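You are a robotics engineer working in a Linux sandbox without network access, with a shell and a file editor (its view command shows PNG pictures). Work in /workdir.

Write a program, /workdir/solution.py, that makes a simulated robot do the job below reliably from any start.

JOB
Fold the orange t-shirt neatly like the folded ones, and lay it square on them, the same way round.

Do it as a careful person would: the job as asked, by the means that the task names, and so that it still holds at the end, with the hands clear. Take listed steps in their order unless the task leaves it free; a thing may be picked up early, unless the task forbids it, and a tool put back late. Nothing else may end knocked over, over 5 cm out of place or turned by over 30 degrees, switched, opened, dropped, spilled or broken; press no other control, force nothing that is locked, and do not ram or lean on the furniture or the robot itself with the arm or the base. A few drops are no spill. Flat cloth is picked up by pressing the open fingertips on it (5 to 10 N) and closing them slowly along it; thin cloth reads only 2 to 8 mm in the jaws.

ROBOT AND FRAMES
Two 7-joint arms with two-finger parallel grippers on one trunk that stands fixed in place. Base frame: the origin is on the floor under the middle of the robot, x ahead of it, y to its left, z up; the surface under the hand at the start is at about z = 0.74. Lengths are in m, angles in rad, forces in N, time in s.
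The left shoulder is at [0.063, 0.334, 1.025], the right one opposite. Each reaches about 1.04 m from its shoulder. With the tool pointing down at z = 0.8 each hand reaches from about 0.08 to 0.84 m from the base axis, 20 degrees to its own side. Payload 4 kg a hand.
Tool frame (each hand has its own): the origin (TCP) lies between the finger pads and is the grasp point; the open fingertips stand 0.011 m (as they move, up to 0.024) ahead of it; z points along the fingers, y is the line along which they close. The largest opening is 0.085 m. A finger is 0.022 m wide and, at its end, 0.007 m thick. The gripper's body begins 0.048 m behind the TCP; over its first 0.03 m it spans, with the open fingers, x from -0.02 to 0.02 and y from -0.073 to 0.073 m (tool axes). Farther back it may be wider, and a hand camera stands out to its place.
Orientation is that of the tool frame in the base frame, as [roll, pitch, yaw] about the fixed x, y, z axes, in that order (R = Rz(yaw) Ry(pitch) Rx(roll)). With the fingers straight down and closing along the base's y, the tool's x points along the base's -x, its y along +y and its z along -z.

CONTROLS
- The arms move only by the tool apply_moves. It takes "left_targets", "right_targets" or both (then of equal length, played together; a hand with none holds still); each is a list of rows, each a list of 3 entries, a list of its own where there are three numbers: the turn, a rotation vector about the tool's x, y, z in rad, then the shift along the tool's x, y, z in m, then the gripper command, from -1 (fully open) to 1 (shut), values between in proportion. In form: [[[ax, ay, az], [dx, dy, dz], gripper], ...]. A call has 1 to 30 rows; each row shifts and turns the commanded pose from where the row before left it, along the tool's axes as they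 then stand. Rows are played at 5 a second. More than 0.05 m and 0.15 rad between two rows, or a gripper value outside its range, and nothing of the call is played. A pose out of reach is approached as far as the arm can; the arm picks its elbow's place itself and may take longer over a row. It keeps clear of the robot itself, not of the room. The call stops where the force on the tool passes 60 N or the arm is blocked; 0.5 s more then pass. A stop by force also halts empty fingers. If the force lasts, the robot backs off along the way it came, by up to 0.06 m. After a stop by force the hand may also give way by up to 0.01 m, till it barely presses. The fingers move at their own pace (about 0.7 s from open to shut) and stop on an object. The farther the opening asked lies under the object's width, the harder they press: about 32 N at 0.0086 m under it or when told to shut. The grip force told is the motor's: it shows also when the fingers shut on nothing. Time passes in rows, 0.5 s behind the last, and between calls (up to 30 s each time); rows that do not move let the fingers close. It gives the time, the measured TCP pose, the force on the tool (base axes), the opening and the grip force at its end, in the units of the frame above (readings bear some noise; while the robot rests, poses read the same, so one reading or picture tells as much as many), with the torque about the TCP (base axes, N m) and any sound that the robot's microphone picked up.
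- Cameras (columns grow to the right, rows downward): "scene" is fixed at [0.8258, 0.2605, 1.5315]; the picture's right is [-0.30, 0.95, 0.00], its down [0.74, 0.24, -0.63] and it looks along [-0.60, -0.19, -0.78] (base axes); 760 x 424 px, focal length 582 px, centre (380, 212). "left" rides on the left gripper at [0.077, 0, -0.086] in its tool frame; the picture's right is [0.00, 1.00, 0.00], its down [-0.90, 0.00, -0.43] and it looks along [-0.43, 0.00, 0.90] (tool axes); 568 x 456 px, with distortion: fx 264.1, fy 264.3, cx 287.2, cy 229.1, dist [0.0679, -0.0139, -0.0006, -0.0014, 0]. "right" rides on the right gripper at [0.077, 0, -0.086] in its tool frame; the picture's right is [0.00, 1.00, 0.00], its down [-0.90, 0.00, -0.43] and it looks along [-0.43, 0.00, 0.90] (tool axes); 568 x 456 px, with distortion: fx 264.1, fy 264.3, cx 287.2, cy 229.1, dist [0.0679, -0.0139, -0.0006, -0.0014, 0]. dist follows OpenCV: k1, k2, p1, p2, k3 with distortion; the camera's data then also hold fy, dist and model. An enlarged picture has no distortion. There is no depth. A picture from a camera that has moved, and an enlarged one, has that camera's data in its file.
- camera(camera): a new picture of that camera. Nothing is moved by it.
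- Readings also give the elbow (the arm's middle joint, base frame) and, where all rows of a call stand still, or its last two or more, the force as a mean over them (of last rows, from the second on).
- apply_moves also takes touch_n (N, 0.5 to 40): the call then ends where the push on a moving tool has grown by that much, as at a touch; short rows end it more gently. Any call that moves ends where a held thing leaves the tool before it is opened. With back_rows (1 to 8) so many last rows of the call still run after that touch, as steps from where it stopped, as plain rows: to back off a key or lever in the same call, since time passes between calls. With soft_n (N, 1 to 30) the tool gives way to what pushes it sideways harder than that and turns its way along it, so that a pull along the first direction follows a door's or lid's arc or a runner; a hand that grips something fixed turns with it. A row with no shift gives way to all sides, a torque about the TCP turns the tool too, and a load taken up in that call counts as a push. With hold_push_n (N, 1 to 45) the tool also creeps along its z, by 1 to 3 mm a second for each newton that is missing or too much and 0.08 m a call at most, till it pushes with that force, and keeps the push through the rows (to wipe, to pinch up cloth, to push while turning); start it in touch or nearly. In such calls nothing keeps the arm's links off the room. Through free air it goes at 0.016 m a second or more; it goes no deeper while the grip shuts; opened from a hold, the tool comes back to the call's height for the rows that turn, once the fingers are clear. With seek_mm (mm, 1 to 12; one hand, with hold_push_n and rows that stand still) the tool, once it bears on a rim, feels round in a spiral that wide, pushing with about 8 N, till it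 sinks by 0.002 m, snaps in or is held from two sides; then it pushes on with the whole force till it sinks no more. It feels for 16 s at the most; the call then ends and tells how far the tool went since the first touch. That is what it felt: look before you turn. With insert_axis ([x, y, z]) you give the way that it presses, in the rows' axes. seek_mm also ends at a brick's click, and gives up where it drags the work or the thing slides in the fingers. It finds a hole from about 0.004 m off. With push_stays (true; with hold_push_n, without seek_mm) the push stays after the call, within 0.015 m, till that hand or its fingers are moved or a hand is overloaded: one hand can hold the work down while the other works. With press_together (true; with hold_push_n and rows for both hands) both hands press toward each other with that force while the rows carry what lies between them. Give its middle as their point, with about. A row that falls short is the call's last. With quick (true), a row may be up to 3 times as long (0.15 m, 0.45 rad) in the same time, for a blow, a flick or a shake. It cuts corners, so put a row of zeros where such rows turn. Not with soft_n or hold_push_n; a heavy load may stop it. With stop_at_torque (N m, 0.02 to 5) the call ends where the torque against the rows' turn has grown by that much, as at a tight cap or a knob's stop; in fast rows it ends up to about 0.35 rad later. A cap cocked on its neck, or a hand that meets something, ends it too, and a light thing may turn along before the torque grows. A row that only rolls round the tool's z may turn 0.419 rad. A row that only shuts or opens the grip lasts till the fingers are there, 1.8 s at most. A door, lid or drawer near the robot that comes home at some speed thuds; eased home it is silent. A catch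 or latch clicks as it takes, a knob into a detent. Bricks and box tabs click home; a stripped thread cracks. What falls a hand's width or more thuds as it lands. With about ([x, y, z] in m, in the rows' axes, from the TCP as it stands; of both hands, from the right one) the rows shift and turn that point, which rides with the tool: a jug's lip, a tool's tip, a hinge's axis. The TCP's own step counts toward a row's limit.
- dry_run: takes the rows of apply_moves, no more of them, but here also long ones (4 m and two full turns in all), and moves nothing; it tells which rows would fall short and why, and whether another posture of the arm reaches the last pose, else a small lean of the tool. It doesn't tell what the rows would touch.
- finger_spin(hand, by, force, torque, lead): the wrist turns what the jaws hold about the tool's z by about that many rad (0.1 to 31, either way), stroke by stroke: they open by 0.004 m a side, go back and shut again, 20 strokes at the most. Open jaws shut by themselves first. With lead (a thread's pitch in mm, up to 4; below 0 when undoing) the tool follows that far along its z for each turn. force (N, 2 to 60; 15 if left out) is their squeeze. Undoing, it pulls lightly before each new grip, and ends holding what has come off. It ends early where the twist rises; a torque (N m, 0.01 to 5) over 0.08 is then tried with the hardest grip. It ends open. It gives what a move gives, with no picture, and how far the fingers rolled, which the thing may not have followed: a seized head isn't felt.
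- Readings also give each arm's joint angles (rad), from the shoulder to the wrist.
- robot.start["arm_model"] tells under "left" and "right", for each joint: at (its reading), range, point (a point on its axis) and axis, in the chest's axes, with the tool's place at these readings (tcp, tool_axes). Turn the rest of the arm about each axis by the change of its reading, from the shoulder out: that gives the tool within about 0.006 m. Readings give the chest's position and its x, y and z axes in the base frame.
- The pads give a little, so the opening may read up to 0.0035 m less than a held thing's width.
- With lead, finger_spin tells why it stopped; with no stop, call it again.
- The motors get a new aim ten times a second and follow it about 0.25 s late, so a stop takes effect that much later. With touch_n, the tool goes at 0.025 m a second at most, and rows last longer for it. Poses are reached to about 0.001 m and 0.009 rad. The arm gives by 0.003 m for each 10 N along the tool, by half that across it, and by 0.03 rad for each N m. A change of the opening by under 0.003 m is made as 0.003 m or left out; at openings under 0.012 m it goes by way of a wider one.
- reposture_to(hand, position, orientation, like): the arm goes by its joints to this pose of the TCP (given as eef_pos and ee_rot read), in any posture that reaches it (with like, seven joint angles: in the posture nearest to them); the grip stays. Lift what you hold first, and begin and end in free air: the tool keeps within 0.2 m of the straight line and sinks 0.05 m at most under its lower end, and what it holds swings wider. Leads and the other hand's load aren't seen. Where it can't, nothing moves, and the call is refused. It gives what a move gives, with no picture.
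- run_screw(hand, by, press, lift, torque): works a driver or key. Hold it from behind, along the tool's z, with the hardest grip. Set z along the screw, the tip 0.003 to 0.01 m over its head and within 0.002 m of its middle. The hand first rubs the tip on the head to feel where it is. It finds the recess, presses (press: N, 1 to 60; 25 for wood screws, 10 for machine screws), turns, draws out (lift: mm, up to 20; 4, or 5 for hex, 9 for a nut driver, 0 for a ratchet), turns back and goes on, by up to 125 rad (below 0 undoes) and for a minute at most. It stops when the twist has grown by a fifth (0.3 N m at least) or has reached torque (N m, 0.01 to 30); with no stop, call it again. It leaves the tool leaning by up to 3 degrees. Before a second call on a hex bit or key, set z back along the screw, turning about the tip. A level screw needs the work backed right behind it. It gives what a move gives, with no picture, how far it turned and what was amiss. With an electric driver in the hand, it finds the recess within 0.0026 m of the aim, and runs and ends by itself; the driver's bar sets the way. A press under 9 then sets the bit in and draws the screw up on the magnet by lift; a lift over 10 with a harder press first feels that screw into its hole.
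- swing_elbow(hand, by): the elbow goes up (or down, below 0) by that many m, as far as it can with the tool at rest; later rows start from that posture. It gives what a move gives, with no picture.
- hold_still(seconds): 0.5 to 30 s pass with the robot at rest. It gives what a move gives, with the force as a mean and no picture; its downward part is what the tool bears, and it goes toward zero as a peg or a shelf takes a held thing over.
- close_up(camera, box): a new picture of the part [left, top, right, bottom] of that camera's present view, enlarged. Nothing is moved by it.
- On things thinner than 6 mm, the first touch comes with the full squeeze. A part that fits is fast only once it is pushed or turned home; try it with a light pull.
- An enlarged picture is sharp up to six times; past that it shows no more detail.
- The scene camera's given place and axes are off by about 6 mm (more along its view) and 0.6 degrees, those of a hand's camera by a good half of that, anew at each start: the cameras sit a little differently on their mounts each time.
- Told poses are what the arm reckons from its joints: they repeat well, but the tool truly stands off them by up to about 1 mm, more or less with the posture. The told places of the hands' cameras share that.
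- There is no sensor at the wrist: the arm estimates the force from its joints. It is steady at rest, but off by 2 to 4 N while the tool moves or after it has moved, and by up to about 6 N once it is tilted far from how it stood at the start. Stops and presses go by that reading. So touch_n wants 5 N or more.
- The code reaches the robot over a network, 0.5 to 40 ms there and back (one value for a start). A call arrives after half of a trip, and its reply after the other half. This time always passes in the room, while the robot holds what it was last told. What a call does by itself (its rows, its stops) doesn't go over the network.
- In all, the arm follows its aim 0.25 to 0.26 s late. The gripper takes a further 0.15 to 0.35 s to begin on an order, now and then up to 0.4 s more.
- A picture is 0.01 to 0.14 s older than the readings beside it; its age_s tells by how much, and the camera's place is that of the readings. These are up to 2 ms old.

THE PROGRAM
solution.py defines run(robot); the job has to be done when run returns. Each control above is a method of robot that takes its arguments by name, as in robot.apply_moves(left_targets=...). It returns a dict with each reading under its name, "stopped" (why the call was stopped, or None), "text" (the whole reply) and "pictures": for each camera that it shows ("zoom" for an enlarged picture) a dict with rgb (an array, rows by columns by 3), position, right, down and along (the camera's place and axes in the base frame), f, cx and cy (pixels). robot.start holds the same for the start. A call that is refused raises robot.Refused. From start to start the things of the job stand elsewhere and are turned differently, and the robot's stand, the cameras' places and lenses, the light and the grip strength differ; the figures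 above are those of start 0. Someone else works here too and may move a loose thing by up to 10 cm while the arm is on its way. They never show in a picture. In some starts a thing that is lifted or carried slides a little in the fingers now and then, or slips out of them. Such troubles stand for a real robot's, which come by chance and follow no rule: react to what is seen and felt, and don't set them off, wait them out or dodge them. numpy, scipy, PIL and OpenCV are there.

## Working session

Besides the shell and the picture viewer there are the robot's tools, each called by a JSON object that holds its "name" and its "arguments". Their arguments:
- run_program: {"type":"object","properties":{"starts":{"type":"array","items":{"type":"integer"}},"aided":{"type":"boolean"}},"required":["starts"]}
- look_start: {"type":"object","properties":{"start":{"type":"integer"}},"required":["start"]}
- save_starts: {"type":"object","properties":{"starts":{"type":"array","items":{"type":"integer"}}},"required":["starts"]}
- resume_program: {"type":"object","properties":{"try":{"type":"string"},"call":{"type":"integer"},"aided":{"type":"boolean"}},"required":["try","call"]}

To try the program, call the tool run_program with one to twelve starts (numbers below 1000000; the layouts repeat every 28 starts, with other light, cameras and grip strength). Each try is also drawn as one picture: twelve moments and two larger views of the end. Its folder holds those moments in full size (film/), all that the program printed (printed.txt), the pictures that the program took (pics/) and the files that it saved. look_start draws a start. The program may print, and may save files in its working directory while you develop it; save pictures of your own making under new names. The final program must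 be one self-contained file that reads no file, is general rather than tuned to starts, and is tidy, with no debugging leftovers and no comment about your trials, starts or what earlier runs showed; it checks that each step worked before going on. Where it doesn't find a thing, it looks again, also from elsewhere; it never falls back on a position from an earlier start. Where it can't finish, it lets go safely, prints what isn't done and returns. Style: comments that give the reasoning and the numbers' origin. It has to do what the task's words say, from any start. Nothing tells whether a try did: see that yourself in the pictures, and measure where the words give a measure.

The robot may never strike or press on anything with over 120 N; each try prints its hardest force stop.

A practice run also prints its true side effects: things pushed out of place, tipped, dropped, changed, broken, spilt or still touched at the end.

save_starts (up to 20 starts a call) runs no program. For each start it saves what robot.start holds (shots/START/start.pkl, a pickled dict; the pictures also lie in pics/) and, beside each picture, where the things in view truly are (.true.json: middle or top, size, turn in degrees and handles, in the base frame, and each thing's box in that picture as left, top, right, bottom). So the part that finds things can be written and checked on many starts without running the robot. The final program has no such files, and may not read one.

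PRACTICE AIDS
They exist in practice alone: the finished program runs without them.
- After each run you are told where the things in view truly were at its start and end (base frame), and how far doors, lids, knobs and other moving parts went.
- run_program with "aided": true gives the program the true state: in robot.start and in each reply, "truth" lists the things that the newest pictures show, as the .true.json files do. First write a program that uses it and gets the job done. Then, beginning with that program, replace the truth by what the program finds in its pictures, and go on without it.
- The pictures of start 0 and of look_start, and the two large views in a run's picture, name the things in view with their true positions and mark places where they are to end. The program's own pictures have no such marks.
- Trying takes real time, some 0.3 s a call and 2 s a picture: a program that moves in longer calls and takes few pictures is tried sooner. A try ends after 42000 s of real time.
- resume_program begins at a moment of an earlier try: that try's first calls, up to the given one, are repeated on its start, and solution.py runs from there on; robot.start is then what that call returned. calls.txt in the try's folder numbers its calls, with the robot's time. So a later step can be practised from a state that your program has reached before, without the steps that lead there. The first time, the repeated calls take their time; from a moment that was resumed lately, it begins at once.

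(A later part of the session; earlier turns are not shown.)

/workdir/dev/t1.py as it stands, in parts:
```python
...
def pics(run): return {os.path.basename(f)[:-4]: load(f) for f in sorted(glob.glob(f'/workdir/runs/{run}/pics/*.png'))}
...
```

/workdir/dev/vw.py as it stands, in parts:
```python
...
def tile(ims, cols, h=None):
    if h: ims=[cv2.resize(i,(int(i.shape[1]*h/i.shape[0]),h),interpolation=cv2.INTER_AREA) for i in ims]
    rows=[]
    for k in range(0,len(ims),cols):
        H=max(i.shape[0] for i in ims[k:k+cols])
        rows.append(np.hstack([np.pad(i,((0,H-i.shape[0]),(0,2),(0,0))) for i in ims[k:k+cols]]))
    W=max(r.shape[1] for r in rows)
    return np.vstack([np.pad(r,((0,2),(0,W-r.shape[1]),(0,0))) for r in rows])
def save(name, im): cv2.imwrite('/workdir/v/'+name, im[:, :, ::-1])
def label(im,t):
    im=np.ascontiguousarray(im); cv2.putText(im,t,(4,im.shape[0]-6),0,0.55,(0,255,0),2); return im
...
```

View /workdir/v/p.jpg

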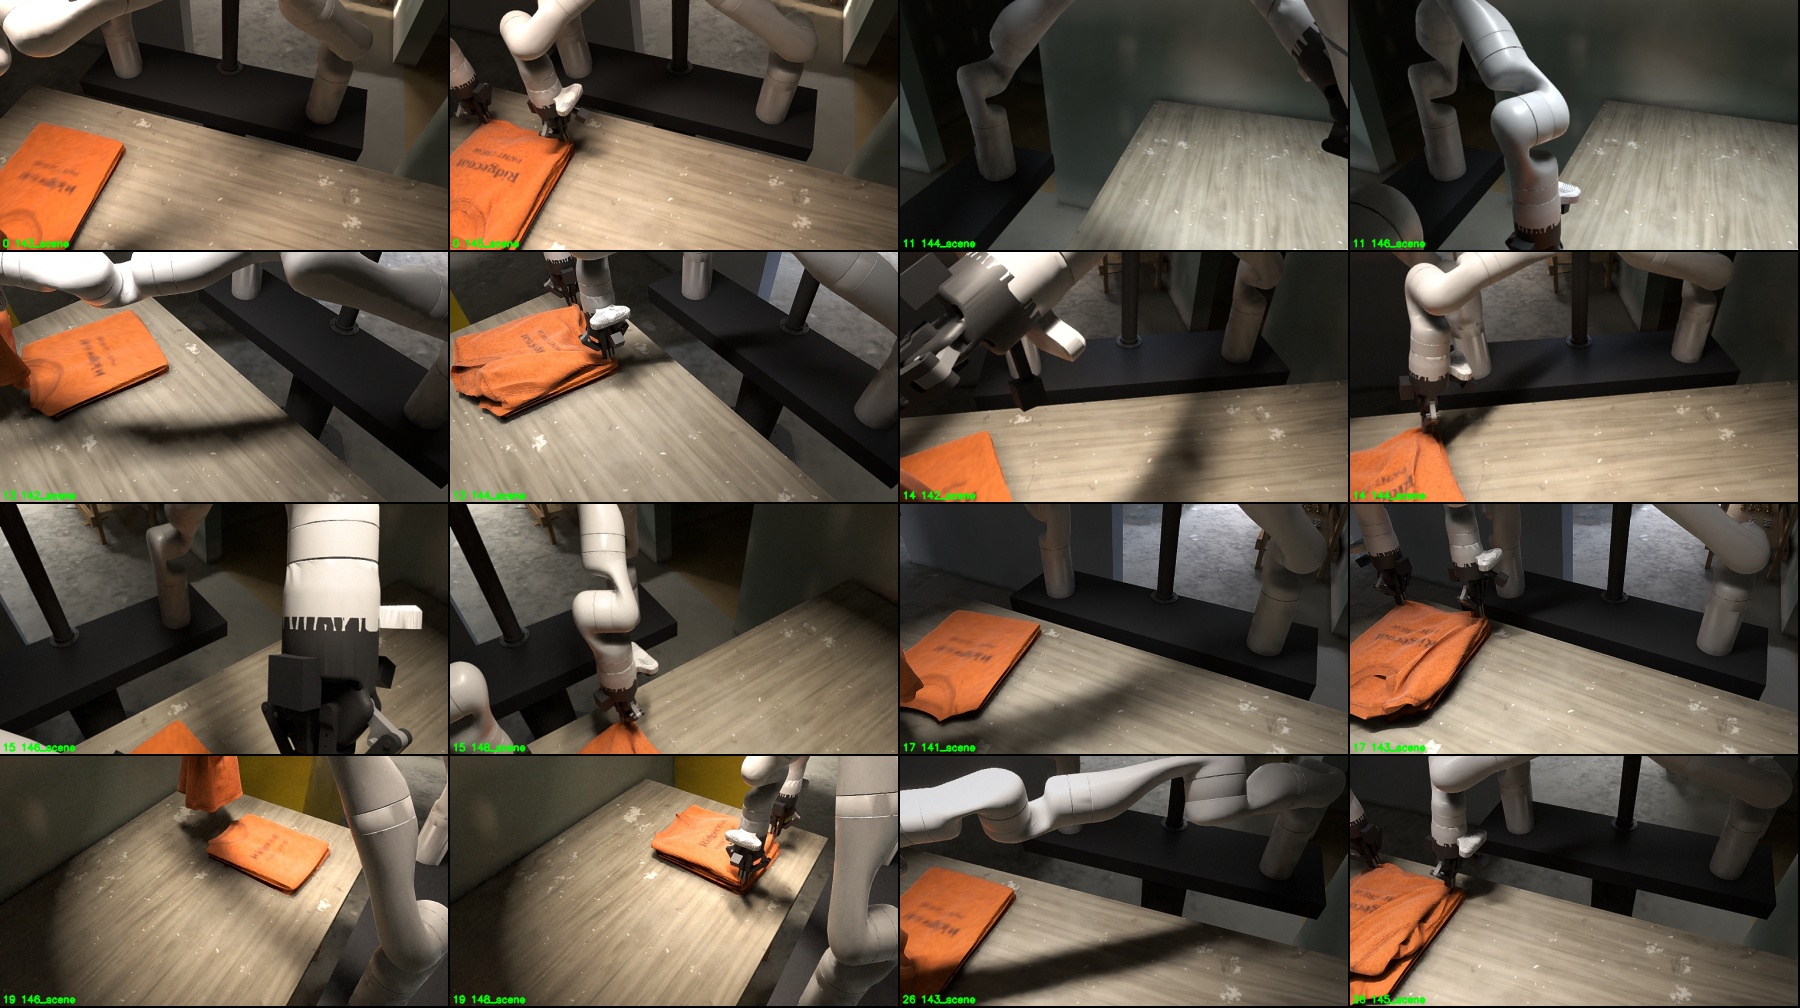

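```bash
cd /workdir; for s in 0 8 11 12 13 14 15 17 19 21 26; do echo == $s; grep -E 'grasps|pile |seen False' runs/019_start$s/log.txt | cut -c1-200; grep -c 'out of reach' runs/019_start$s/log.txt; done; grep -h -E 'out of reach|stopped|REFUSED|blocked' runs/019_start{0,11,13,14,15,17,19,26}/log.txt | cut -c1-300; sed -n 1,200p dev/base.py | grep -n "class Kin" -A45
```

```text
== 0
   pile True [ 0.533 -0.307] 1.2 [0.354 0.276 0.767] table 0.2160000000000001 1.032000000000001
   grasps {'left': ([0.458, 0.286], 90, 0, 0.0), 'right': ([0.6, -0.044], -90, 0, 0.0)}
   grasps {'left': ([0.434, 0.412], 0, 0, 0.0), 'right': ([0.354, 0.02], 0, 0, 0.0)}
   grasps {'left': ([0.881, 0.016], -5, 36, 0.0), 'right': ([0.266, 0.005], 1, 0, 0.0)}
   grasps {'left': ([0.863, 0.27], 0, 21, 0.0), 'right': ([0.252, 0.27], 24, 45, 0.0)}
   pile True [ 0.534 -0.308] 1.4 [0.353 0.275 0.769] table 0.2160000000000001 1.032000000000001
   grasps {'left': ([0.557, 0.267], 90, 0, 0.0), 'right': ([0.559, 0.029], -90, 0, 0.0)}
0
== 8
   pile True [ 0.518 -0.283] -0.8 [0.353 0.276 0.772] table 0.2680000000000001 1.086000000000001
   grasps {'left': ([0.504, 0.32], 90, 0, 0.0), 'right': ([0.658, -0.01], -90, 0, 0.0)}
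   grasps {'left': ([0.486, 0.426], 0, 0, 0.0), 'right': ([0.418, 0.048], 0, 0, 0.0)}
   grasps {'left': ([0.908, 0.012], -1, 42, 0.0), 'right': ([0.31, 0.027], -1, 0, 0.0)}
   grasps {'left': ([0.905, 0.272], -7, 27, 0.0), 'right': ([0.3, 0.349], 35, 57, 0.0)}
8
== 11
   pile True [ 0.61  -0.111] -7.9 [0.356 0.278 0.77 ] table 0.3700000000000002 1.170000000000001
   grasps {'left': ([0.56, 0.484], 90, 0, 0.0), 'right': ([0.694, 0.152], 66, 21, 0.0)}
   grasps {'left': ([0.602, 0.57], 0, 0, 0.0), 'right': ([0.592, 0.17], 0, 9, 0.0)}
   grasps {'left': ([0.921, 0.142], 3, 36, 0.0), 'right': ([0.395, 0.116], 9, 18, 0.0)}
   grasps {'left': ([0.906, 0.391], 2, 27, 0.0), 'right': ([0.395, 0.377], 32, 60, 0.0)}
   pile True [ 0.609 -0.111] -8.1 [0.357 0.278 0.771] table 0.3700000000000002 1.170000000000001
   grasps {'left': ([0.592, 0.38], 93, 0, 0.0), 'right': ([0.603, 0.14], -87, 6, 0.0)}
0
== 12
   pile True [ 0.499 -0.41 ] -11.6 [0.355 0.276 0.764] table 0.2180000000000001 1.036000000000001
   grasps {'left': ([0.448, 0.192], 90, 0, 0.0), 'right': ([0.552, -0.152], -90, 0, 0.0)}
   grasps {'left': ([0.416, 0.334], 0, 0, 0.0), 'right': ([0.364, -0.052], 0, 0, 0.0)}
   grasps {'left': ([0.867, -0.057], -1, 42, 0.0), 'right': ([0.268, -0.044], -1, 0, 0.0)}
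7
== 13
   pile True [ 0.614 -0.359] -7.9 [0.353 0.277 0.772] table 0.3220000000000002 1.138000000000001
   grasps {'left': ([0.528, 0.26], 90, 0, 0.0), 'right': ([0.666, -0.078], -90, 0, 0.0)}
   grasps {'left': ([0.538, 0.36], 0, 0, 0.0), 'right': ([0.49, -0.018], 0, 0, 0.0)}
   grasps {'left': ([0.923, -0.06], -16, 51, 0.0), 'right': ([0.347, -0.022], -4, 0, 0.0)}
   grasps {'left': ([0.927, 0.205], -6, 33, 0.0), 'right': ([0.347, 0.263], 18, 51, 0.0)}
   pile True [ 0.615 -0.359] -7.7 [0.355 0.277 0.77 ] table 0.3220000000000002 1.138000000000001
   grasps {'left': ([0.631, 0.225], 85, 0, 0.0), 'right': ([0.609, -0.025], -95, 0, 0.0)}
0
== 14
   pile True [ 0.53  -0.455] 20.6 [0.357 0.274 0.772] table 0.2180000000000001 1.038000000000001
   grasps {'left': ([0.464, 0.146], 90, 0, 0.0), 'right': ([0.586, -0.194], -90, 0, 0.0)}
   grasps {'left': ([0.412, 0.334], 0, 0, 0.0), 'right': ([0.356, -0.048], 0, 0, 0.0)}
   grasps {'left': ([0.867, -0.045], -7, 39, 0.0), 'right': ([0.256, -0.032], -1, 0, 0.0)}
   grasps {'left': ([0.863, 0.21], 0, 21, 0.0), 'right': ([0.252, 0.21], 12, 36, 0.0)}
   pile True [ 0.53  -0.455] 20.6 [0.358 0.276 0.769] table 0.2180000000000001 1.038000000000001
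   grasps {'left': ([0.549, 0.213], 90, 0, 0.0), 'right': ([0.549, -0.029], -90, 0, 0.0)}
0
== 15
   pile True [0.597 0.042] 9.5 [0.356 0.282 0.77 ] table 0.3200000000000002 1.140000000000001
   grasps {'left': ([0.534, 0.652], 90, 0, 0.0), 'right': ([0.642, 0.308], 66, 33, 0.0)}
   grasps {'left': ([0.54, 0.734], 0, 0, 0.0), 'right': ([0.536, 0.328], 6, 36, 0.0)}
   grasps {'left': ([0.838, 0.257], 0, 18, 0.0), 'right': ([0.345, 0.259], 18, 48, 0.0)}
   grasps {'left': ([0.833, 0.512], -1, 18, 0.0), 'right': ([0.345, 0.519], 65, 57, 0.0)}
   pile True [0.597 0.042] 9.0 [0.356 0.279 0.77 ] table 0.3200000000000002 1.140000000000001
   grasps {'left': ([0.515, 0.517], 90, 0, 0.0), 'right': ([0.517, 0.267], -90, 15, 0.0)}
2
== 17
   pile True [ 0.465 -0.354] 10.3 [0.353 0.274 0.78 ] table 0.2180000000000001 1.036000000000001
   grasps {'left': ([0.454, 0.232], 90, 0, 0.0), 'right': ([0.576, -0.106], -90, 0, 0.0)}
   grasps {'left': ([0.422, 0.368], 0, 0, 0.0), 'right': ([0.358, -0.016], 0, 0, 0.0)}
   grasps {'left': ([0.877, 0.004], -4, 36, 0.0), 'right': ([0.268, -0.014], 2, 0, 0.0)}
   grasps {'left': ([0.859, 0.251], 1, 21, 0.0), 'right': ([0.26, 0.236], 25, 30, 0.0)}
   pile True [ 0.465 -0.354] 9.7 [0.353 0.274 0.78 ] table 0.2180000000000001 1.036000000000001
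   grasps {'left': ([0.556, 0.251], 90, 0, 0.0), 'right': ([0.558, 0.013], -90, 0, 0.0)}
0
== 19
   pile True [ 0.519 -0.044] -0.8 [0.353 0.277 0.773] table 0.2140000000000001 1.028000000000001
   grasps {'left': ([0.402, 0.536], 90, 0, 0.0), 'right': ([0.554, 0.212], -90, 12, 0.0)}
   grasps {'left': ([0.414, 0.59], 0, 0, 0.0), 'right': ([0.428, 0.194], 0, 0, 0.0)}
   grasps {'left': ([0.864, 0.148], 0, 24, 0.0), 'right': ([0.264, 0.149], 6, 15, 0.0)}
   grasps {'left': ([0.865, 0.402], -3, 21, 0.0), 'right': ([0.254, 0.436], 135, 45, 0.0)}
   pile True [ 0.52  -0.044] 0.0 [0.353 0.277 0.773] table 0.2140000000000001 1.028000000000001
   grasps {'left': ([0.558, 0.414], 88, 0, 0.0), 'right': ([0.551, 0.167], -92, 0, 0.0)}
0
== 21
   pile True [ 0.498 -0.45 ] -12.0 [0.354 0.276 0.769] table 0.2200000000000001 1.034000000000001
   grasps {'left': ([0.448, 0.122], 90, 0, 0.0), 'right': ([0.574, -0.212], -90, 0, 0.0)}
   grasps {'left': ([0.436, 0.326], 0, 0, 0.0), 'right': ([0.372, -0.032], 0, 0, 0.0)}
   grasps {'left': ([0.859, -0.026], -5, 36, 0.0), 'right': ([0.274, -0.034], 1, 0, 0.0)}
7
== 26
   pile True [ 0.565 -0.473] 0.0 [0.355 0.275 0.768] table 0.3240000000000002 1.136000000000001
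   grasps {'left': ([0.568, 0.092], 90, 0, 0.0), 'right': ([0.666, -0.252], -90, 0, 0.0)}
   grasps {'left': ([0.534, 0.296], 0, 0, 0.0), 'right': ([0.532, -0.112], 0, 0, 0.0)}
   grasps {'left': ([0.941, -0.049], -14, 54, 0.0), 'right': ([0.349, -0.03], -2, 0, 0.0)}
   grasps {'left': ([0.935, 0.204], -3, 36, 0.0), 'right': ([0.349, 0.234], 15, 45, 0.0)}
   pile True [ 0.565 -0.473] 0.0 [0.355 0.275 0.768] table 0.3240000000000002 1.136000000000001
   grasps {'left': ([0.631, 0.217], 88, 0, 0.0), 'right': ([0.621, -0.024], -92, 0, 0.0)}
0
#74 [ 2146s] t=144.4 apply21 l [0.843, 0.426, 0.933] w=0.0035 Fz=0.5 r [0.331, 0.4, 0.913] w=0.0035 Fz=-4.1 ['right hand out of reach, approached as far as the arm can: row 9 (row 9: the arm would meet the other arm; short by 0.011 m and 0.035 rad)']
#75 [ 2174s] t=145.2 apply11 l [0.844, 0.427, 0.93] w=0.0035 Fz=1.1 r [0.331, 0.4, 0.913] w=0.0035 Fz=-4.1 ["right hand out of reach, approached as far as the arm can: row 1 (row 1: the arm would meet the robot's body; short by 0.011 m and 0.035 rad)"]
117:class Kin:
118-    def __init__(self, start, h):
119-        m = start["arm_model"][h]
120-        self.h = h
121-        self.at = np.array(m["at"]); self.axis = np.array(m["axis"]); self.axis /= np.linalg.norm(self.axis, axis=1)[:, None]
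122-        c = np.array(start["chest position"])
123-        self.point = np.array(m["point"]) + c; self.tcp = np.array(m["tcp"]) + c
124-        self.R = Rot.from_matrix(np.array(m["tool_axes"]).T).as_matrix()
125-        self.lim = np.array(m["range"])
126-        self.shoulder = self.point[1]
127-    def fk(self, q):
128-        R, t = np.eye(3), np.zeros(3)
129-        ax, pt = [], []
130-        for a, p, d in zip(self.axis, self.point, np.asarray(q) - self.at):
131-            ax.append(R @ a); pt.append(R @ p + t)
132-            M = turn_matrix(a, d)
133-            t = t + R @ (p - M @ p); R = R @ M
134-        return R @ self.tcp + t, R @ self.R, np.array(ax), np.array(pt)
135-    def ik(self, p, R, q0=None, margin=0.05, iters=80):
136-        if q0 is None:
137-            az = np.arctan2(*(np.asarray(p) - self.shoulder)[1::-1])
138-            s = -1 if self.h == "left" else 1
139-            q0 = np.array([s * az, 0.6, 0, 1.3, 0, 1.0, 0])
140-            S = self.fk(q0)[1]
141-            q0[6] = -s * np.arctan2(R[:, 0] @ S[:, 1], R[:, 0] @ S[:, 0])
142-        q = np.array(q0, float)
143-        for _ in range(iters):
144-            c, S, ax, pt = self.fk(q)
145-            e = np.r_[p - c, 0.3 * Rot.from_matrix(R @ S.T).as_rotvec()]
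146-            if np.linalg.norm(e) < 3e-4: break
147-            J = np.r_[np.cross(ax, c - pt).T, 0.3 * ax.T]
148-            free = np.ones(7)
149-            for _ in range(2):
150-                Jf = J * free
151-                dq = Jf.T @ np.linalg.solve(Jf @ Jf.T + 4e-4 * np.eye(6), e)
152-                free = free * ~(((q >= self.lim[:, 1] - margin) & (dq > 0)) | ((q <= self.lim[:, 0] + margin) & (dq < 0)))
153-            q = np.clip(q + dq * min(1, 0.3 / (np.abs(dq).max() + 1e-9)), self.lim[:, 0] + margin, self.lim[:, 1] - margin)
154-        return q, float(np.linalg.norm(e))
155-
156-def repost(A, h, p, R):
157-    q, e = Kin(A.robot.start if 'arm_model' in A.robot.start else MODEL, h).ik(np.array(p, float), R)
158-    A.last = A.robot.reposture_to(hand=h, position=list(map(float, p)), orientation=Rot.from_matrix(R).as_euler("xyz").tolist(), like=q.tolist())
159-    A.aim[h] = None
160-    A.log('repost %s %s %.4f' % (h, np.round(q, 2), e))
161-
162-MODEL = {'arm_model': {'left': {'at': [0.62867, 0.48381, 1.21789, 1.59261, -0.46007, 1.39015, -2.50402], 'range': [[-3.05433, 3.05433], [-2.19911, 2.19911], [-3.05433, 3.05433], [0.03491, 2.53073], [-3.05433, 3.05433], [-2.04204, 2.04204], [-3.05433, 3.05433]], 'point': [[0.06, 0.33, -0.1284], [0.0632, 0.3343, 0.0], [0.1461, 0.282, 0.1862], [0.2282, 0.2195, 0.3697], [0.396, 0.3365, 0.3294], [0.4799, 0.3983, 0.3103], [0.48, 0.3981, 0.1429]], 'axis': [[0.0, 0.0, -1.0], [0.5881, 0.8088, 0.0], [0.3762, -0.2735, 0.8852], [-0.4686, 0.768, 0.4365], [0.7909, 0.5849, -0.18], [-0.5946, 0.804, -0.0003], [-0.0001, -0.0005, -1.0]], 'slides': [False, False, False, False, False, False, False], 'tcp': [0.48, 0.3981, 0.0008], 'tool_axes': [[-1.0, 0.0008, 0.0001], [0.0008, 1.0, -0.0005], [-0.0001, -0.0005, -1.0]]}, 'right': {'at':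 [0.12322, 0.58957, -0.56252, 1.23552, 0.30596, 1.39888, 2.48168], 'range': [[-3.05433, 3.05433], [-2.19911, 2.19911], [-3.05433, 3.05433], [0.03491, 2.53073], [-3.05433, 3.05433], [-2.04204, 2.04204], [-3.05433, 3.05433]], 'point': [[0.06, -0.33, -0.1284], [0.0607, -0.3353, 0.0], [0.1775, -0.3273, 0.1749], [0.2901, -0.3079, 0.3516], [0.449, -0.1771, 0.318], [0.5313, -0.1129, 0.2999], [0.5313, -0.1128, 0.1324]], 'axis': [[0.0, 0.0, 1.0], [-0.1228, 0.9924, 0.0], [-0.5518, -0.0683, -0.8312], [-0.5439, 0.785, 0.2965], [-0.7786, -0.6039, 0.1706], [-0.6129, 0.7902, -0.0002], [-0.0004, -0.0001, 1.0]], 'slides': [False, False, False, False, False, False, False], 'tcp': [0.5314, -0.1128, -0.0096], 'tool_axes': [[-1.0, 0.0002, -0.0004], [0.0002, 1.0, 0.0001], [0.0004, 0.0001, -1.0]]}}, 'chest position': [-0.0, 0.0001, 1.0247]}
```

```bash
cd /workdir; for s in 26 19; do awk '/>> fold_onto_pile/{f=1} f' runs/019_start$s/log.txt | cut -c1-330; done; tail -20 runs/019_start26/calls.txt | cut -c1-200; cat dev/e6.py
```

```text
>> fold_onto_pile
>> take
#109 [ 2647s] t=208.8 apply12 l [0.631, 0.215, 0.966] w=0.0452 Fz=0.2 r [0.502, -0.393, 1.203] w=0.0851 Fz=-1.5 
       J [0.45, 0.74, 0.53, 1.09, -0.36, 1.39, -1.5] [-0.13, 0.22, 0.04, 1.12, -0.03, 1.65, 0.17]
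#110 [ 2649s] t=209.9 apply3 l [0.631, 0.215, 0.866] w=0.0452 Fz=1.1 r [0.502, -0.393, 1.203] w=0.0851 Fz=-1.5 
       J [0.45, 0.83, 0.5, 1.26, -0.4, 1.15, -1.45] [-0.13, 0.22, 0.04, 1.12, -0.03, 1.65, 0.17]
#111 [ 2657s] t=212.8 apply12 l [0.631, 0.215, 0.866] w=0.0452 Fz=1.0 r [0.62, -0.024, 0.962] w=0.0455 Fz=0.5 
       J [0.45, 0.83, 0.5, 1.26, -0.4, 1.14, -1.45] [0.66, 0.9, 0.47, 0.76, -0.35, 1.54, -1.95]
#112 [ 2660s] t=213.9 apply3 l [0.631, 0.215, 0.865] w=0.0452 Fz=1.1 r [0.62, -0.024, 0.863] w=0.0455 Fz=-0.9 
       J [0.45, 0.83, 0.5, 1.26, -0.4, 1.14, -1.45] [0.68, 0.96, 0.44, 0.96, -0.37, 1.28, -1.91]
>> lies_as_seen
#113 camera left
#114 camera right
   seen True
#115 [ 2802s] t=218.7 apply13 l [0.631, 0.215, 0.795] w=0.0026 Fz=0.1 r [0.62, -0.025, 0.793] w=0.0033 Fz=-3.9 
       J [0.43, 0.92, 0.46, 1.32, -0.44, 1.0, -1.42] [0.68, 1.04, 0.44, 1.04, -0.42, 1.14, -1.87]
       T {'centre': [0.657, 0.096, 0.749], 'corners': [[0.938, 0.218, 0.752], [0.316, 0.258, 0.742], [0.316, -0.031, 0.752], [0.938, -0.047, 0.758]], 'top_z': 0.789, 'own_corners': [[0.309, 0.199, 0.744], [0.328, 0.063, 0.741], [0.837, 0.038, 0.741], [0.82, 0.18, 0.741]], 'lies_open': 0.51, 'neck': [0.948, 0.094, 0.742]}
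   grasps {'left': ([0.631, 0.217], 88, 0, 0.0), 'right': ([0.621, -0.024], -92, 0, 0.0)}
>> carry
#116 [ 3038s] t=226.3 apply29 l [0.723, -0.409, 1.186] w=0.0026 Fz=0.3 r [0.729, -0.52, 1.199] w=0.0033 Fz=0.7 
       J [0.57, 1.24, -1.02, 0.54, -0.84, -0.01, -0.64] [-0.3, 0.65, 0.36, 0.62, -0.6, 1.46, -1.01]
       T {'centre': [0.745, -0.473, 1.013], 'corners': [[0.8, -0.595, 0.883], [0.814, -0.375, 0.926], [0.642, -0.411, 0.872], [0.759, -0.609, 0.893]], 'top_z': 1.197, 'own_corners': [[0.696, -0.365, 0.851], [0.713, -0.552, 0.86], [0.722, -0.461, 0.897], [0.726, -0.421, 0.906]], 'lies_open': 0.1, 'neck': [0.777, -0.5, 0.835]}
#117 camera scene
>> carry
#118 [ 3271s] t=231.1 apply15 l [0.41, -0.356, 0.82] w=0.0026 Fz=1.6 r [0.414, -0.596, 0.818] w=0.0033 Fz=-0.8 
       J [1.23, 1.19, 0.52, 0.63, -0.54, 1.16, -2.48] [-0.33, 0.64, 0.47, 1.85, -0.41, 0.74, -0.54]
       T {'centre': [0.563, -0.481, 0.801], 'corners': [[0.679, -0.357, 0.799], [0.413, -0.349, 0.789], [0.413, -0.613, 0.798], [0.713, -0.623, 0.785]], 'top_z': 0.837, 'own_corners': [[0.673, -0.361, 0.787], [0.618, -0.583, 0.781], [0.642, -0.461, 0.785], [0.638, -0.424, 0.796]], 'lies_open': 0.26, 'neck': [0.744, -0.501, 0.781
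#119 camera scene
#120 [ 3342s] t=233.8 apply7 l [0.385, -0.356, 0.879] w=0.0347 Fz=-0.4 r [0.389, -0.596, 0.878] w=0.0353 Fz=-1.1 
       J [1.27, 1.1, 0.54, 0.64, -0.51, 1.23, -2.52] [-0.31, 0.5, 0.53, 1.86, -0.32, 0.86, -0.57]
       T {'centre': [0.565, -0.481, 0.801], 'corners': [[0.68, -0.357, 0.796], [0.416, -0.351, 0.784], [0.412, -0.615, 0.796], [0.713, -0.623, 0.784]], 'top_z': 0.837, 'own_corners': [[0.675, -0.363, 0.784], [0.619, -0.583, 0.781], [0.642, -0.461, 0.784], [0.639, -0.424, 0.795]], 'lies_open': 0.27, 'neck': [0.744, -0.501, 0.781]
#121 [ 3345s] t=234.7 apply2 l [0.383, -0.364, 0.962] w=0.0347 Fz=-0.1 r [0.388, -0.596, 0.958] w=0.0353 Fz=-2.3 
       J [1.29, 0.99, 0.54, 0.65, -0.49, 1.23, -2.53] [-0.26, 0.38, 0.58, 1.74, -0.23, 1.08, -0.65]
#122 [ 3355s] t=238.6 apply17 l [0.518, 0.329, 1.204] w=0.0851 Fz=-0.4 r [0.388, -0.596, 0.957] w=0.0353 Fz=-0.8 
       J [0.34, 0.26, 0.51, 1.08, -0.15, 1.68, 0.12] [-0.26, 0.38, 0.58, 1.74, -0.23, 1.09, -0.65]
#123 [ 3362s] t=241.6 apply12 l [0.518, 0.329, 1.204] w=0.0851 Fz=0.1 r [0.503, -0.552, 1.203] w=0.0851 Fz=-3.1 
       J [0.34, 0.26, 0.51, 1.08, -0.15, 1.68, 0.12] [-0.37, 0.36, 0.26, 0.92, -0.19, 1.73, 0.58]
#124 camera right
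#125 [ 3369s] t=243.7 apply4 l [0.518, 0.329, 1.204] w=0.0851 Fz=-0.2 r [0.502, -0.393, 1.202] w=0.0851 Fz=-1.1 
       J [0.34, 0.26, 0.51, 1.08, -0.15, 1.68, 0.12] [-0.04, 0.22, 0.17, 1.13, -0.07, 1.65, 0.2]
#126 camera right
>> fold_onto_pile
>> take
#111 [ 3114s] t=228.5 apply12 l [0.557, 0.414, 0.966] w=0.0456 Fz=0.5 r [0.452, -0.143, 1.199] w=0.0853 Fz=-0.8 
       J [-0.0, 0.53, 0.28, 1.42, -0.15, 1.22, -1.24] [0.41, 0.2, -0.12, 1.16, 0.1, 1.64, -0.52]
#112 [ 3118s] t=229.7 apply3 l [0.557, 0.414, 0.865] w=0.0456 Fz=1.6 r [0.451, -0.143, 1.199] w=0.0853 Fz=-0.4 
       J [-0.01, 0.65, 0.26, 1.57, -0.19, 0.95, -1.2] [0.41, 0.19, -0.12, 1.17, 0.1, 1.64, -0.52]
#113 [ 3129s] t=233.4 apply12 l [0.557, 0.414, 0.865] w=0.0456 Fz=2.1 r [0.55, 0.169, 0.966] w=0.045 Fz=-1.5 
       J [-0.01, 0.65, 0.26, 1.57, -0.19, 0.95, -1.2] [0.83, 0.95, 0.13, 0.62, -0.11, 1.44, -2.35]
#114 [ 3136s] t=235.3 apply3 l [0.557, 0.414, 0.865] w=0.0456 Fz=0.8 r [0.552, 0.167, 0.865] w=0.045 Fz=-0.9 
       J [-0.01, 0.65, 0.26, 1.57, -0.19, 0.95, -1.2] [0.82, 1.16, 0.13, 0.48, -0.13, 1.51, -2.35]
>> lies_as_seen
#115 camera left
#116 camera right
   seen True
#117 [ 3308s] t=240.1 apply13 l [0.557, 0.414, 0.795] w=0.004 Fz=0.1 r [0.552, 0.167, 0.794] w=0.0047 Fz=-2.4 
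       J [-0.03, 0.76, 0.24, 1.64, -0.24, 0.78, -1.17] [0.83, 1.2, 0.14, 0.6, -0.13, 1.34, -2.34]
       T {'centre': [0.593, 0.289, 0.75], 'corners': [[0.872, 0.146, 0.752], [0.879, 0.407, 0.758], [0.254, 0.464, 0.754], [0.261, 0.135, 0.753]], 'top_z': 0.793, 'own_corners': [[0.251, 0.4, 0.749], [0.254, 0.191, 0.742], [0.756, 0.218, 0.741], [0.738, 0.342, 0.741]], 'lies_open': 0.52, 'neck': [0.887, 0.286, 0.742]}
   grasps {'left': ([0.558, 0.414], 88, 0, 0.0), 'right': ([0.551, 0.167], -92, 0, 0.0)}
>> carry
#118 [ 3492s] t=245.7 apply24 l [0.733, 0.008, 1.205] w=0.0037 Fz=-1.7 r [0.737, -0.096, 1.204] w=0.0047 Fz=-0.7 
       J [0.35, 0.66, 0.1, 0.64, -0.42, 1.22, -1.77] [0.18, 0.66, -0.04, 0.59, -0.3, 1.35, -1.74]
       T {'centre': [0.745, -0.044, 1.03], 'corners': [[0.849, 0.0, 0.898], [0.677, 0.048, 0.893], [0.645, -0.092, 0.904], [0.824, -0.143, 0.884]], 'top_z': 1.207, 'own_corners': [[0.759, 0.017, 0.876], [0.735, -0.094, 0.891], [0.729, -0.079, 0.913], [0.713, -0.041, 0.934]], 'lies_open': 0.09, 'neck': [0.771, -0.028, 0.845]}
#119 camera scene
>> carry
#120 [ 3601s] t=249.4 apply15 l [0.366, 0.082, 0.824] w=0.0037 Fz=0.8 r [0.369, -0.17, 0.822] w=0.0047 Fz=0.3 
       J [0.81, 0.52, 0.18, 2.0, -0.16, 0.62, -2.09] [0.52, 0.46, 0.06, 2.15, -0.06, 0.53, -1.99]
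       T {'centre': [0.514, -0.046, 0.798], 'corners': [[0.688, -0.18, 0.804], [0.689, 0.092, 0.792], [0.364, 0.101, 0.785], [0.368, -0.185, 0.806]], 'top_z': 0.83, 'own_corners': [[0.646, 0.026, 0.781], [0.608, -0.131, 0.785], [0.603, -0.085, 0.78], [0.574, -0.023, 0.788]], 'lies_open': 0.29, 'neck': [0.705, -0.039, 0.781]}
#121 camera scene
#122 [ 3651s] t=251.5 apply7 l [0.341, 0.083, 0.883] w=0.0357 Fz=0.5 r [0.343, -0.169, 0.882] w=0.0347 Fz=-0.7 
       J [0.89, 0.37, 0.22, 2.0, -0.11, 0.78, -2.17] [0.58, 0.28, 0.09, 2.14, -0.04, 0.71, -2.05]
       T {'centre': [0.515, -0.046, 0.798], 'corners': [[0.688, -0.18, 0.803], [0.689, 0.093, 0.791], [0.361, 0.103, 0.794], [0.358, -0.182, 0.799]], 'top_z': 0.83, 'own_corners': [[0.646, 0.026, 0.781], [0.609, -0.131, 0.785], [0.602, -0.085, 0.78], [0.574, -0.023, 0.788]], 'lies_open': 0.3, 'neck': [0.705, -0.039, 0.781]}
#123 [ 3654s] t=253.2 apply2 l [0.341, 0.083, 0.963] w=0.0357 Fz=-0.4 r [0.344, -0.17, 0.962] w=0.0347 Fz=-1.4 
       J [0.91, 0.25, 0.24, 1.87, -0.07, 1.03, -2.21] [0.6, 0.14, 0.09, 2.0, -0.02, 1.0, -2.07]
#124 [ 3663s] t=257.0 apply12 l [0.516, 0.406, 1.204] w=0.0853 Fz=-0.2 r [0.344, -0.17, 0.962] w=0.0347 Fz=-1.3 
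       J [-0.39, 0.28, -0.32, 1.04, 0.08, 1.67, 0.11] [0.6, 0.14, 0.09, 2.0, -0.02, 1.0, -2.07]
#125 [ 3669s] t=259.9 apply12 l [0.516, 0.406, 1.204] w=0.0853 Fz=-0.7 r [0.454, 0.017, 1.199] w=0.0849 Fz=-0.7 
       J [-0.39, 0.28, -0.32, 1.04, 0.07, 1.67, 0.11] [0.72, 0.48, -0.17, 0.75, 0.21, 1.8, -0.8]
#126 camera right
#127 [ 3675s] t=262.1 apply4 l [0.516, 0.406, 1.204] w=0.0853 Fz=-0.4 r [0.453, -0.143, 1.199] w=0.0849 Fz=0.1 
       J [-0.39, 0.28, -0.32, 1.04, 0.07, 1.67, 0.11] [0.4, 0.2, -0.13, 1.15, 0.11, 1.64, -0.52]
#128 camera right
107 204.6 s apply_moves
108 204.6 s camera
109 208.8 s apply_moves
110 209.9 s apply_moves
111 212.8 s apply_moves
112 213.9 s apply_moves
113 214.0 s camera
114 214.2 s camera
115 218.7 s apply_moves
116 226.3 s apply_moves
117 226.3 s camera
118 231.1 s apply_moves
119 231.1 s camera
120 233.8 s apply_moves
121 234.7 s apply_moves
122 238.6 s apply_moves
123 241.6 s apply_moves
124 241.6 s camera
125 243.7 s apply_moves
126 243.7 s camera
def tuck(A, P, out, drag):
    """P: hand -> point on the fold line; out: +-1 along y."""
    yaw = {h: float(np.clip(bearing(h, P[h]), -20, 20)) if h == 'left' else 0 for h in P}
    spots = {h: on_table(h, P[h], yaw[h]) for h in P}
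    w = pinch3(A, spots, layers=2, n=7)
    def at(s, z):
        d = {}
        for h in P:
            xy = np.array(P[h]) + [0.004 if h == 'left' else -0.004, -out * s]
            R = spots[h][1]; p = tip_to_tcp(xy, TABLE + z, R)
            if strain(h, p, R) > 0.012: R = in_air(h, p, yaw[h], 15, bearing(h, p))[1]; p = tip_to_tcp(xy, TABLE + z, R)
            d[h] = (p, R)
        return d
    A.go(at(0.05, 0.115), at(0.13, 0.165), at(0.17, 0.165))
    shots(A.robot, 'scene', 'right')
    A.go(at(0.155, 0.11), at(0.08, 0.055), at(0, 0.025), at(-drag, 0.015))
    let_go(A, [0, out])
def look3(A, yc):
    A.go(dict(left=([0.42, yc + 0.05, 1.34], tool(0, 34, 0), OPEN), right=(*in_air('right', [0.33, min(yc - 0.4, 0.1), 1.30], 0, 24, 0), OPEN)))
    pic = shots(A.robot)[0]
    A.last = A.robot.hold_still(seconds=0.5); A.log('still')
    return pic
def run(robot):
    A = Arms(robot)
    yc = 0.158; x = 0.675
    P = dict(left=(x, 0.284), right=(x, 0.032)); yaws = dict(left=90, right=-90); sg = dict(left=1, right=-1)
    w = pinch3(A, {h: on_table(h, P[h], yaws[h]) for h in P}, layers=2, opening=0.045, n=7)
    def both(x, z, half, inward=15):
        d = {}
        for h in P:
            R = tool(yaws[h], -inward, yaws[h]); p = np.array([x, yc + sg[h] * half, z])
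            for l in range(0, 60, 3):
                S = tool(0, l, 0) @ tool(0).T @ R
                if strain(h, p, S) <= 0: break
            d[h] = (p, S)
        return d
    A.go(both(0.66, 0.86, 0.09), both(0.62, 1.0, 0.055), both(0.5, 1.17, 0.05), both(0.36, 1.17, 0.05))
    shots(robot, 'scene')
    A.go(both(0.37, 1.12, 0.05), both(0.44, 1.04, 0.055), both(0.52, 0.96, 0.09))
    shots(robot, 'scene')
    A.go(both(0.68, 0.82, 0.128, 5), both(0.74, 0.785, 0.128, 0))
    let_go(A, [1, 0])
    look3(A, 0.15)
```

```bash
cd /workdir; ls runs | grep -v -E '^(017|019|016)' | tr '\n' ' '; cat dev/e5.py | tail -30; for r in runs/01[0-5]*; do echo $r $(ls $r/pics/*.png | xargs -n1 basename | tr '\n' ' ' | cut -c1-300); done
```

```text
002_start1 004_start0 005_start0 005_start11 005_start15 005_start26 006_start0 007_start0 009_start0 009_start112 009_start140 009_start28 009_start56 009_start84 010_start0 010_start1 010_start14 010_start15 010_start2 010_start26 010_start3 010_start4 010_start5 010_start6 010_start7 010_start9 011_start1 012_start1 013_start1 014_start3 015_start3 018_start0     shots(A.robot, 'scene', 'right')
    A.go(at(0.155, 0.11), at(0.08, 0.055), at(0, 0.025), at(-drag, 0.015))
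    let_go(A, [0, out])
def look3(A, yc):
    A.go(dict(left=([0.42, yc + 0.05, 1.34], tool(0, 34, 0), OPEN), right=(*in_air('right', [0.33, min(yc - 0.4, 0.1), 1.30], 0, 24, 0), OPEN)))
    pic = shots(A.robot)[0]
    A.last = A.robot.hold_still(seconds=0.5); A.log('still')
    return pic
def run(robot):
    A = Arms(robot)
    tuck(A, dict(right=(0.353, 0.075), left=(0.972, 0.075)), -1, 0.06)
    pic = look3(A, 0.2)
    box = (0.2, 1.1, -0.15, 0.6); m = quick_mask(pic, box, seed=(0.6, 0.2))
    edge = lambda x: box[2] + 0.002 * np.nonzero(m[int((x - box[0]) / 0.002)])[0][[0, -1]]
    e1, e2 = edge(0.62), edge(0.9); print(e1, e2)
    y = (e1[1] + e2[1]) / 2 - 0.097
    top = box[0] + 0.002 * np.nonzero(m[:, int((y - box[2]) / 0.002)])[0][0]; print(y, top)
    tuck(A, dict(right=(top + 0.022, y), left=(0.975, y)), 1, 0.0)
    pic = look3(A, 0.15)
    m = quick_mask(pic, box, seed=(0.6, 0.2)); x = 0.665; e = edge(x); print(e)
    P = dict(left=(x, e[1] - 0.016), right=(x, e[0] + 0.016)); yaws = dict(left=90, right=-90)
    A.go({h: ([*P[h], 0.95], on_table(h, P[h], yaws[h])[1]) for h in P})
    w = pinch3(A, {h: on_table(h, P[h], yaws[h]) for h in P}, layers=3, opening=0.045, split=True, n=7)
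    if min(w.values()) < 0.001: look3(A, 0.15); return
    both = lambda x, z, lean=0: {h: in_air(h, [x, P[h][1], z], yaws[h], lean) for h in P}
    A.go(both(0.66, 1.0), both(0.55, 1.17), both(0.36, 1.17))
    shots(robot, 'scene')
    A.go(both(0.36, 1.12), both(0.52, 0.96), both(0.68, 0.81), both(0.74, 0.78))
    let_go(A, [1, 0])
    look3(A, 0.15)
runs/010_start0 000_left.png 000_right.png 000_scene.png 009_scene.png 014_left.png 015_right.png 016_scene.png 018_left.png 025_scene.png 031_left.png 032_right.png 033_scene.png 035_left.png
runs/010_start1 000_left.png 000_right.png 000_scene.png 009_scene.png 014_left.png 015_right.png 016_scene.png 018_left.png 025_scene.png 027_scene.png 032_left.png 033_right.png 034_scene.png 036_left.png
runs/010_start14 000_left.png 000_right.png 000_scene.png 009_scene.png 014_left.png 015_right.png 016_scene.png 018_left.png 025_scene.png 027_scene.png 032_left.png 033_right.png 034_scene.png 036_left.png
runs/010_start15 000_left.png 000_right.png 000_scene.png 010_scene.png 016_left.png 017_right.png 018_scene.png 020_left.png 027_scene.png 029_scene.png 034_left.png 035_right.png 036_scene.png 038_left.png
runs/010_start2 000_left.png 000_right.png 000_scene.png 009_scene.png 015_left.png 016_right.png 017_scene.png 019_left.png 026_scene.png 028_scene.png 033_left.png 034_right.png 035_scene.png 037_left.png
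runs/010_start26 000_left.png 000_right.png 000_scene.png 009_scene.png 014_left.png 015_right.png 016_scene.png 018_left.png 025_scene.png 027_scene.png 032_left.png 033_right.png 034_scene.png 036_left.png
runs/010_start3 000_left.png 000_right.png 000_scene.png 009_scene.png 014_left.png 015_right.png 016_scene.png 018_left.png 026_scene.png 031_left.png 032_right.png 033_scene.png 035_left.png
runs/010_start4 000_left.png 000_right.png 000_scene.png 009_scene.png 014_left.png 015_right.png 016_scene.png 018_left.png 026_scene.png 028_scene.png 033_left.png 034_right.png 035_scene.png 037_left.png
runs/010_start5 000_left.png 000_right.png 000_scene.png 009_scene.png 014_left.png 015_right.png 016_scene.png 018_left.png 025_scene.png 031_left.png 032_right.png 033_scene.png 035_left.png
runs/010_start6 000_left.png 000_right.png 000_scene.png 008_scene.png 013_left.png 014_right.png 015_scene.png 017_left.png 024_scene.png 030_left.png 031_right.png 032_scene.png 034_left.png
runs/010_start7 000_left.png 000_right.png 000_scene.png 009_scene.png 014_left.png 015_right.png 016_scene.png 018_left.png 025_scene.png 027_scene.png 032_left.png 033_right.png 034_scene.png 036_left.png
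runs/010_start9 000_left.png 000_right.png 000_scene.png 009_scene.png 014_left.png 015_right.png 016_scene.png 018_left.png 026_scene.png 028_scene.png 033_left.png 034_right.png 035_scene.png 037_left.png
runs/011_start1 049_scene.png 051_scene.png 053_scene.png 055_scene.png 057_left.png 058_right.png 059_scene.png
runs/012_start1 049_scene.png 055_scene.png 057_left.png 058_right.png 059_scene.png 067_scene.png 069_scene.png 070_left.png 072_scene.png 074_scene.png 076_left.png 077_right.png 078_scene.png
runs/013_start1 071_scene.png 073_scene.png 075_scene.png 077_scene.png 079_scene.png 081_left.png 082_right.png 083_scene.png
runs/014_start3 045_scene.png 046_right.png 051_left.png 052_right.png 053_scene.png 060_scene.png 061_right.png 066_left.png 067_right.png 068_scene.png 077_scene.png 082_left.png 083_right.png 084_scene.png
runs/015_start3 079_scene.png 081_scene.png 086_left.png 087_right.png 088_scene.png
```

```bash
cd /workdir; python - <<'E'
exec(open('/workdir/dev/t1.py').read())
a=pics('014_start3'); b=pics('015_start3')
ims=[label(a[k]['rgb'],'taut '+k) for k in ('077_scene','082_left','084_scene')]+[label(b[k]['rgb'],'slack '+k) for k in ('079_scene','081_scene','086_left')]
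save('p.jpg',tile(ims,3,400))
E
```

```text
(no output)
```

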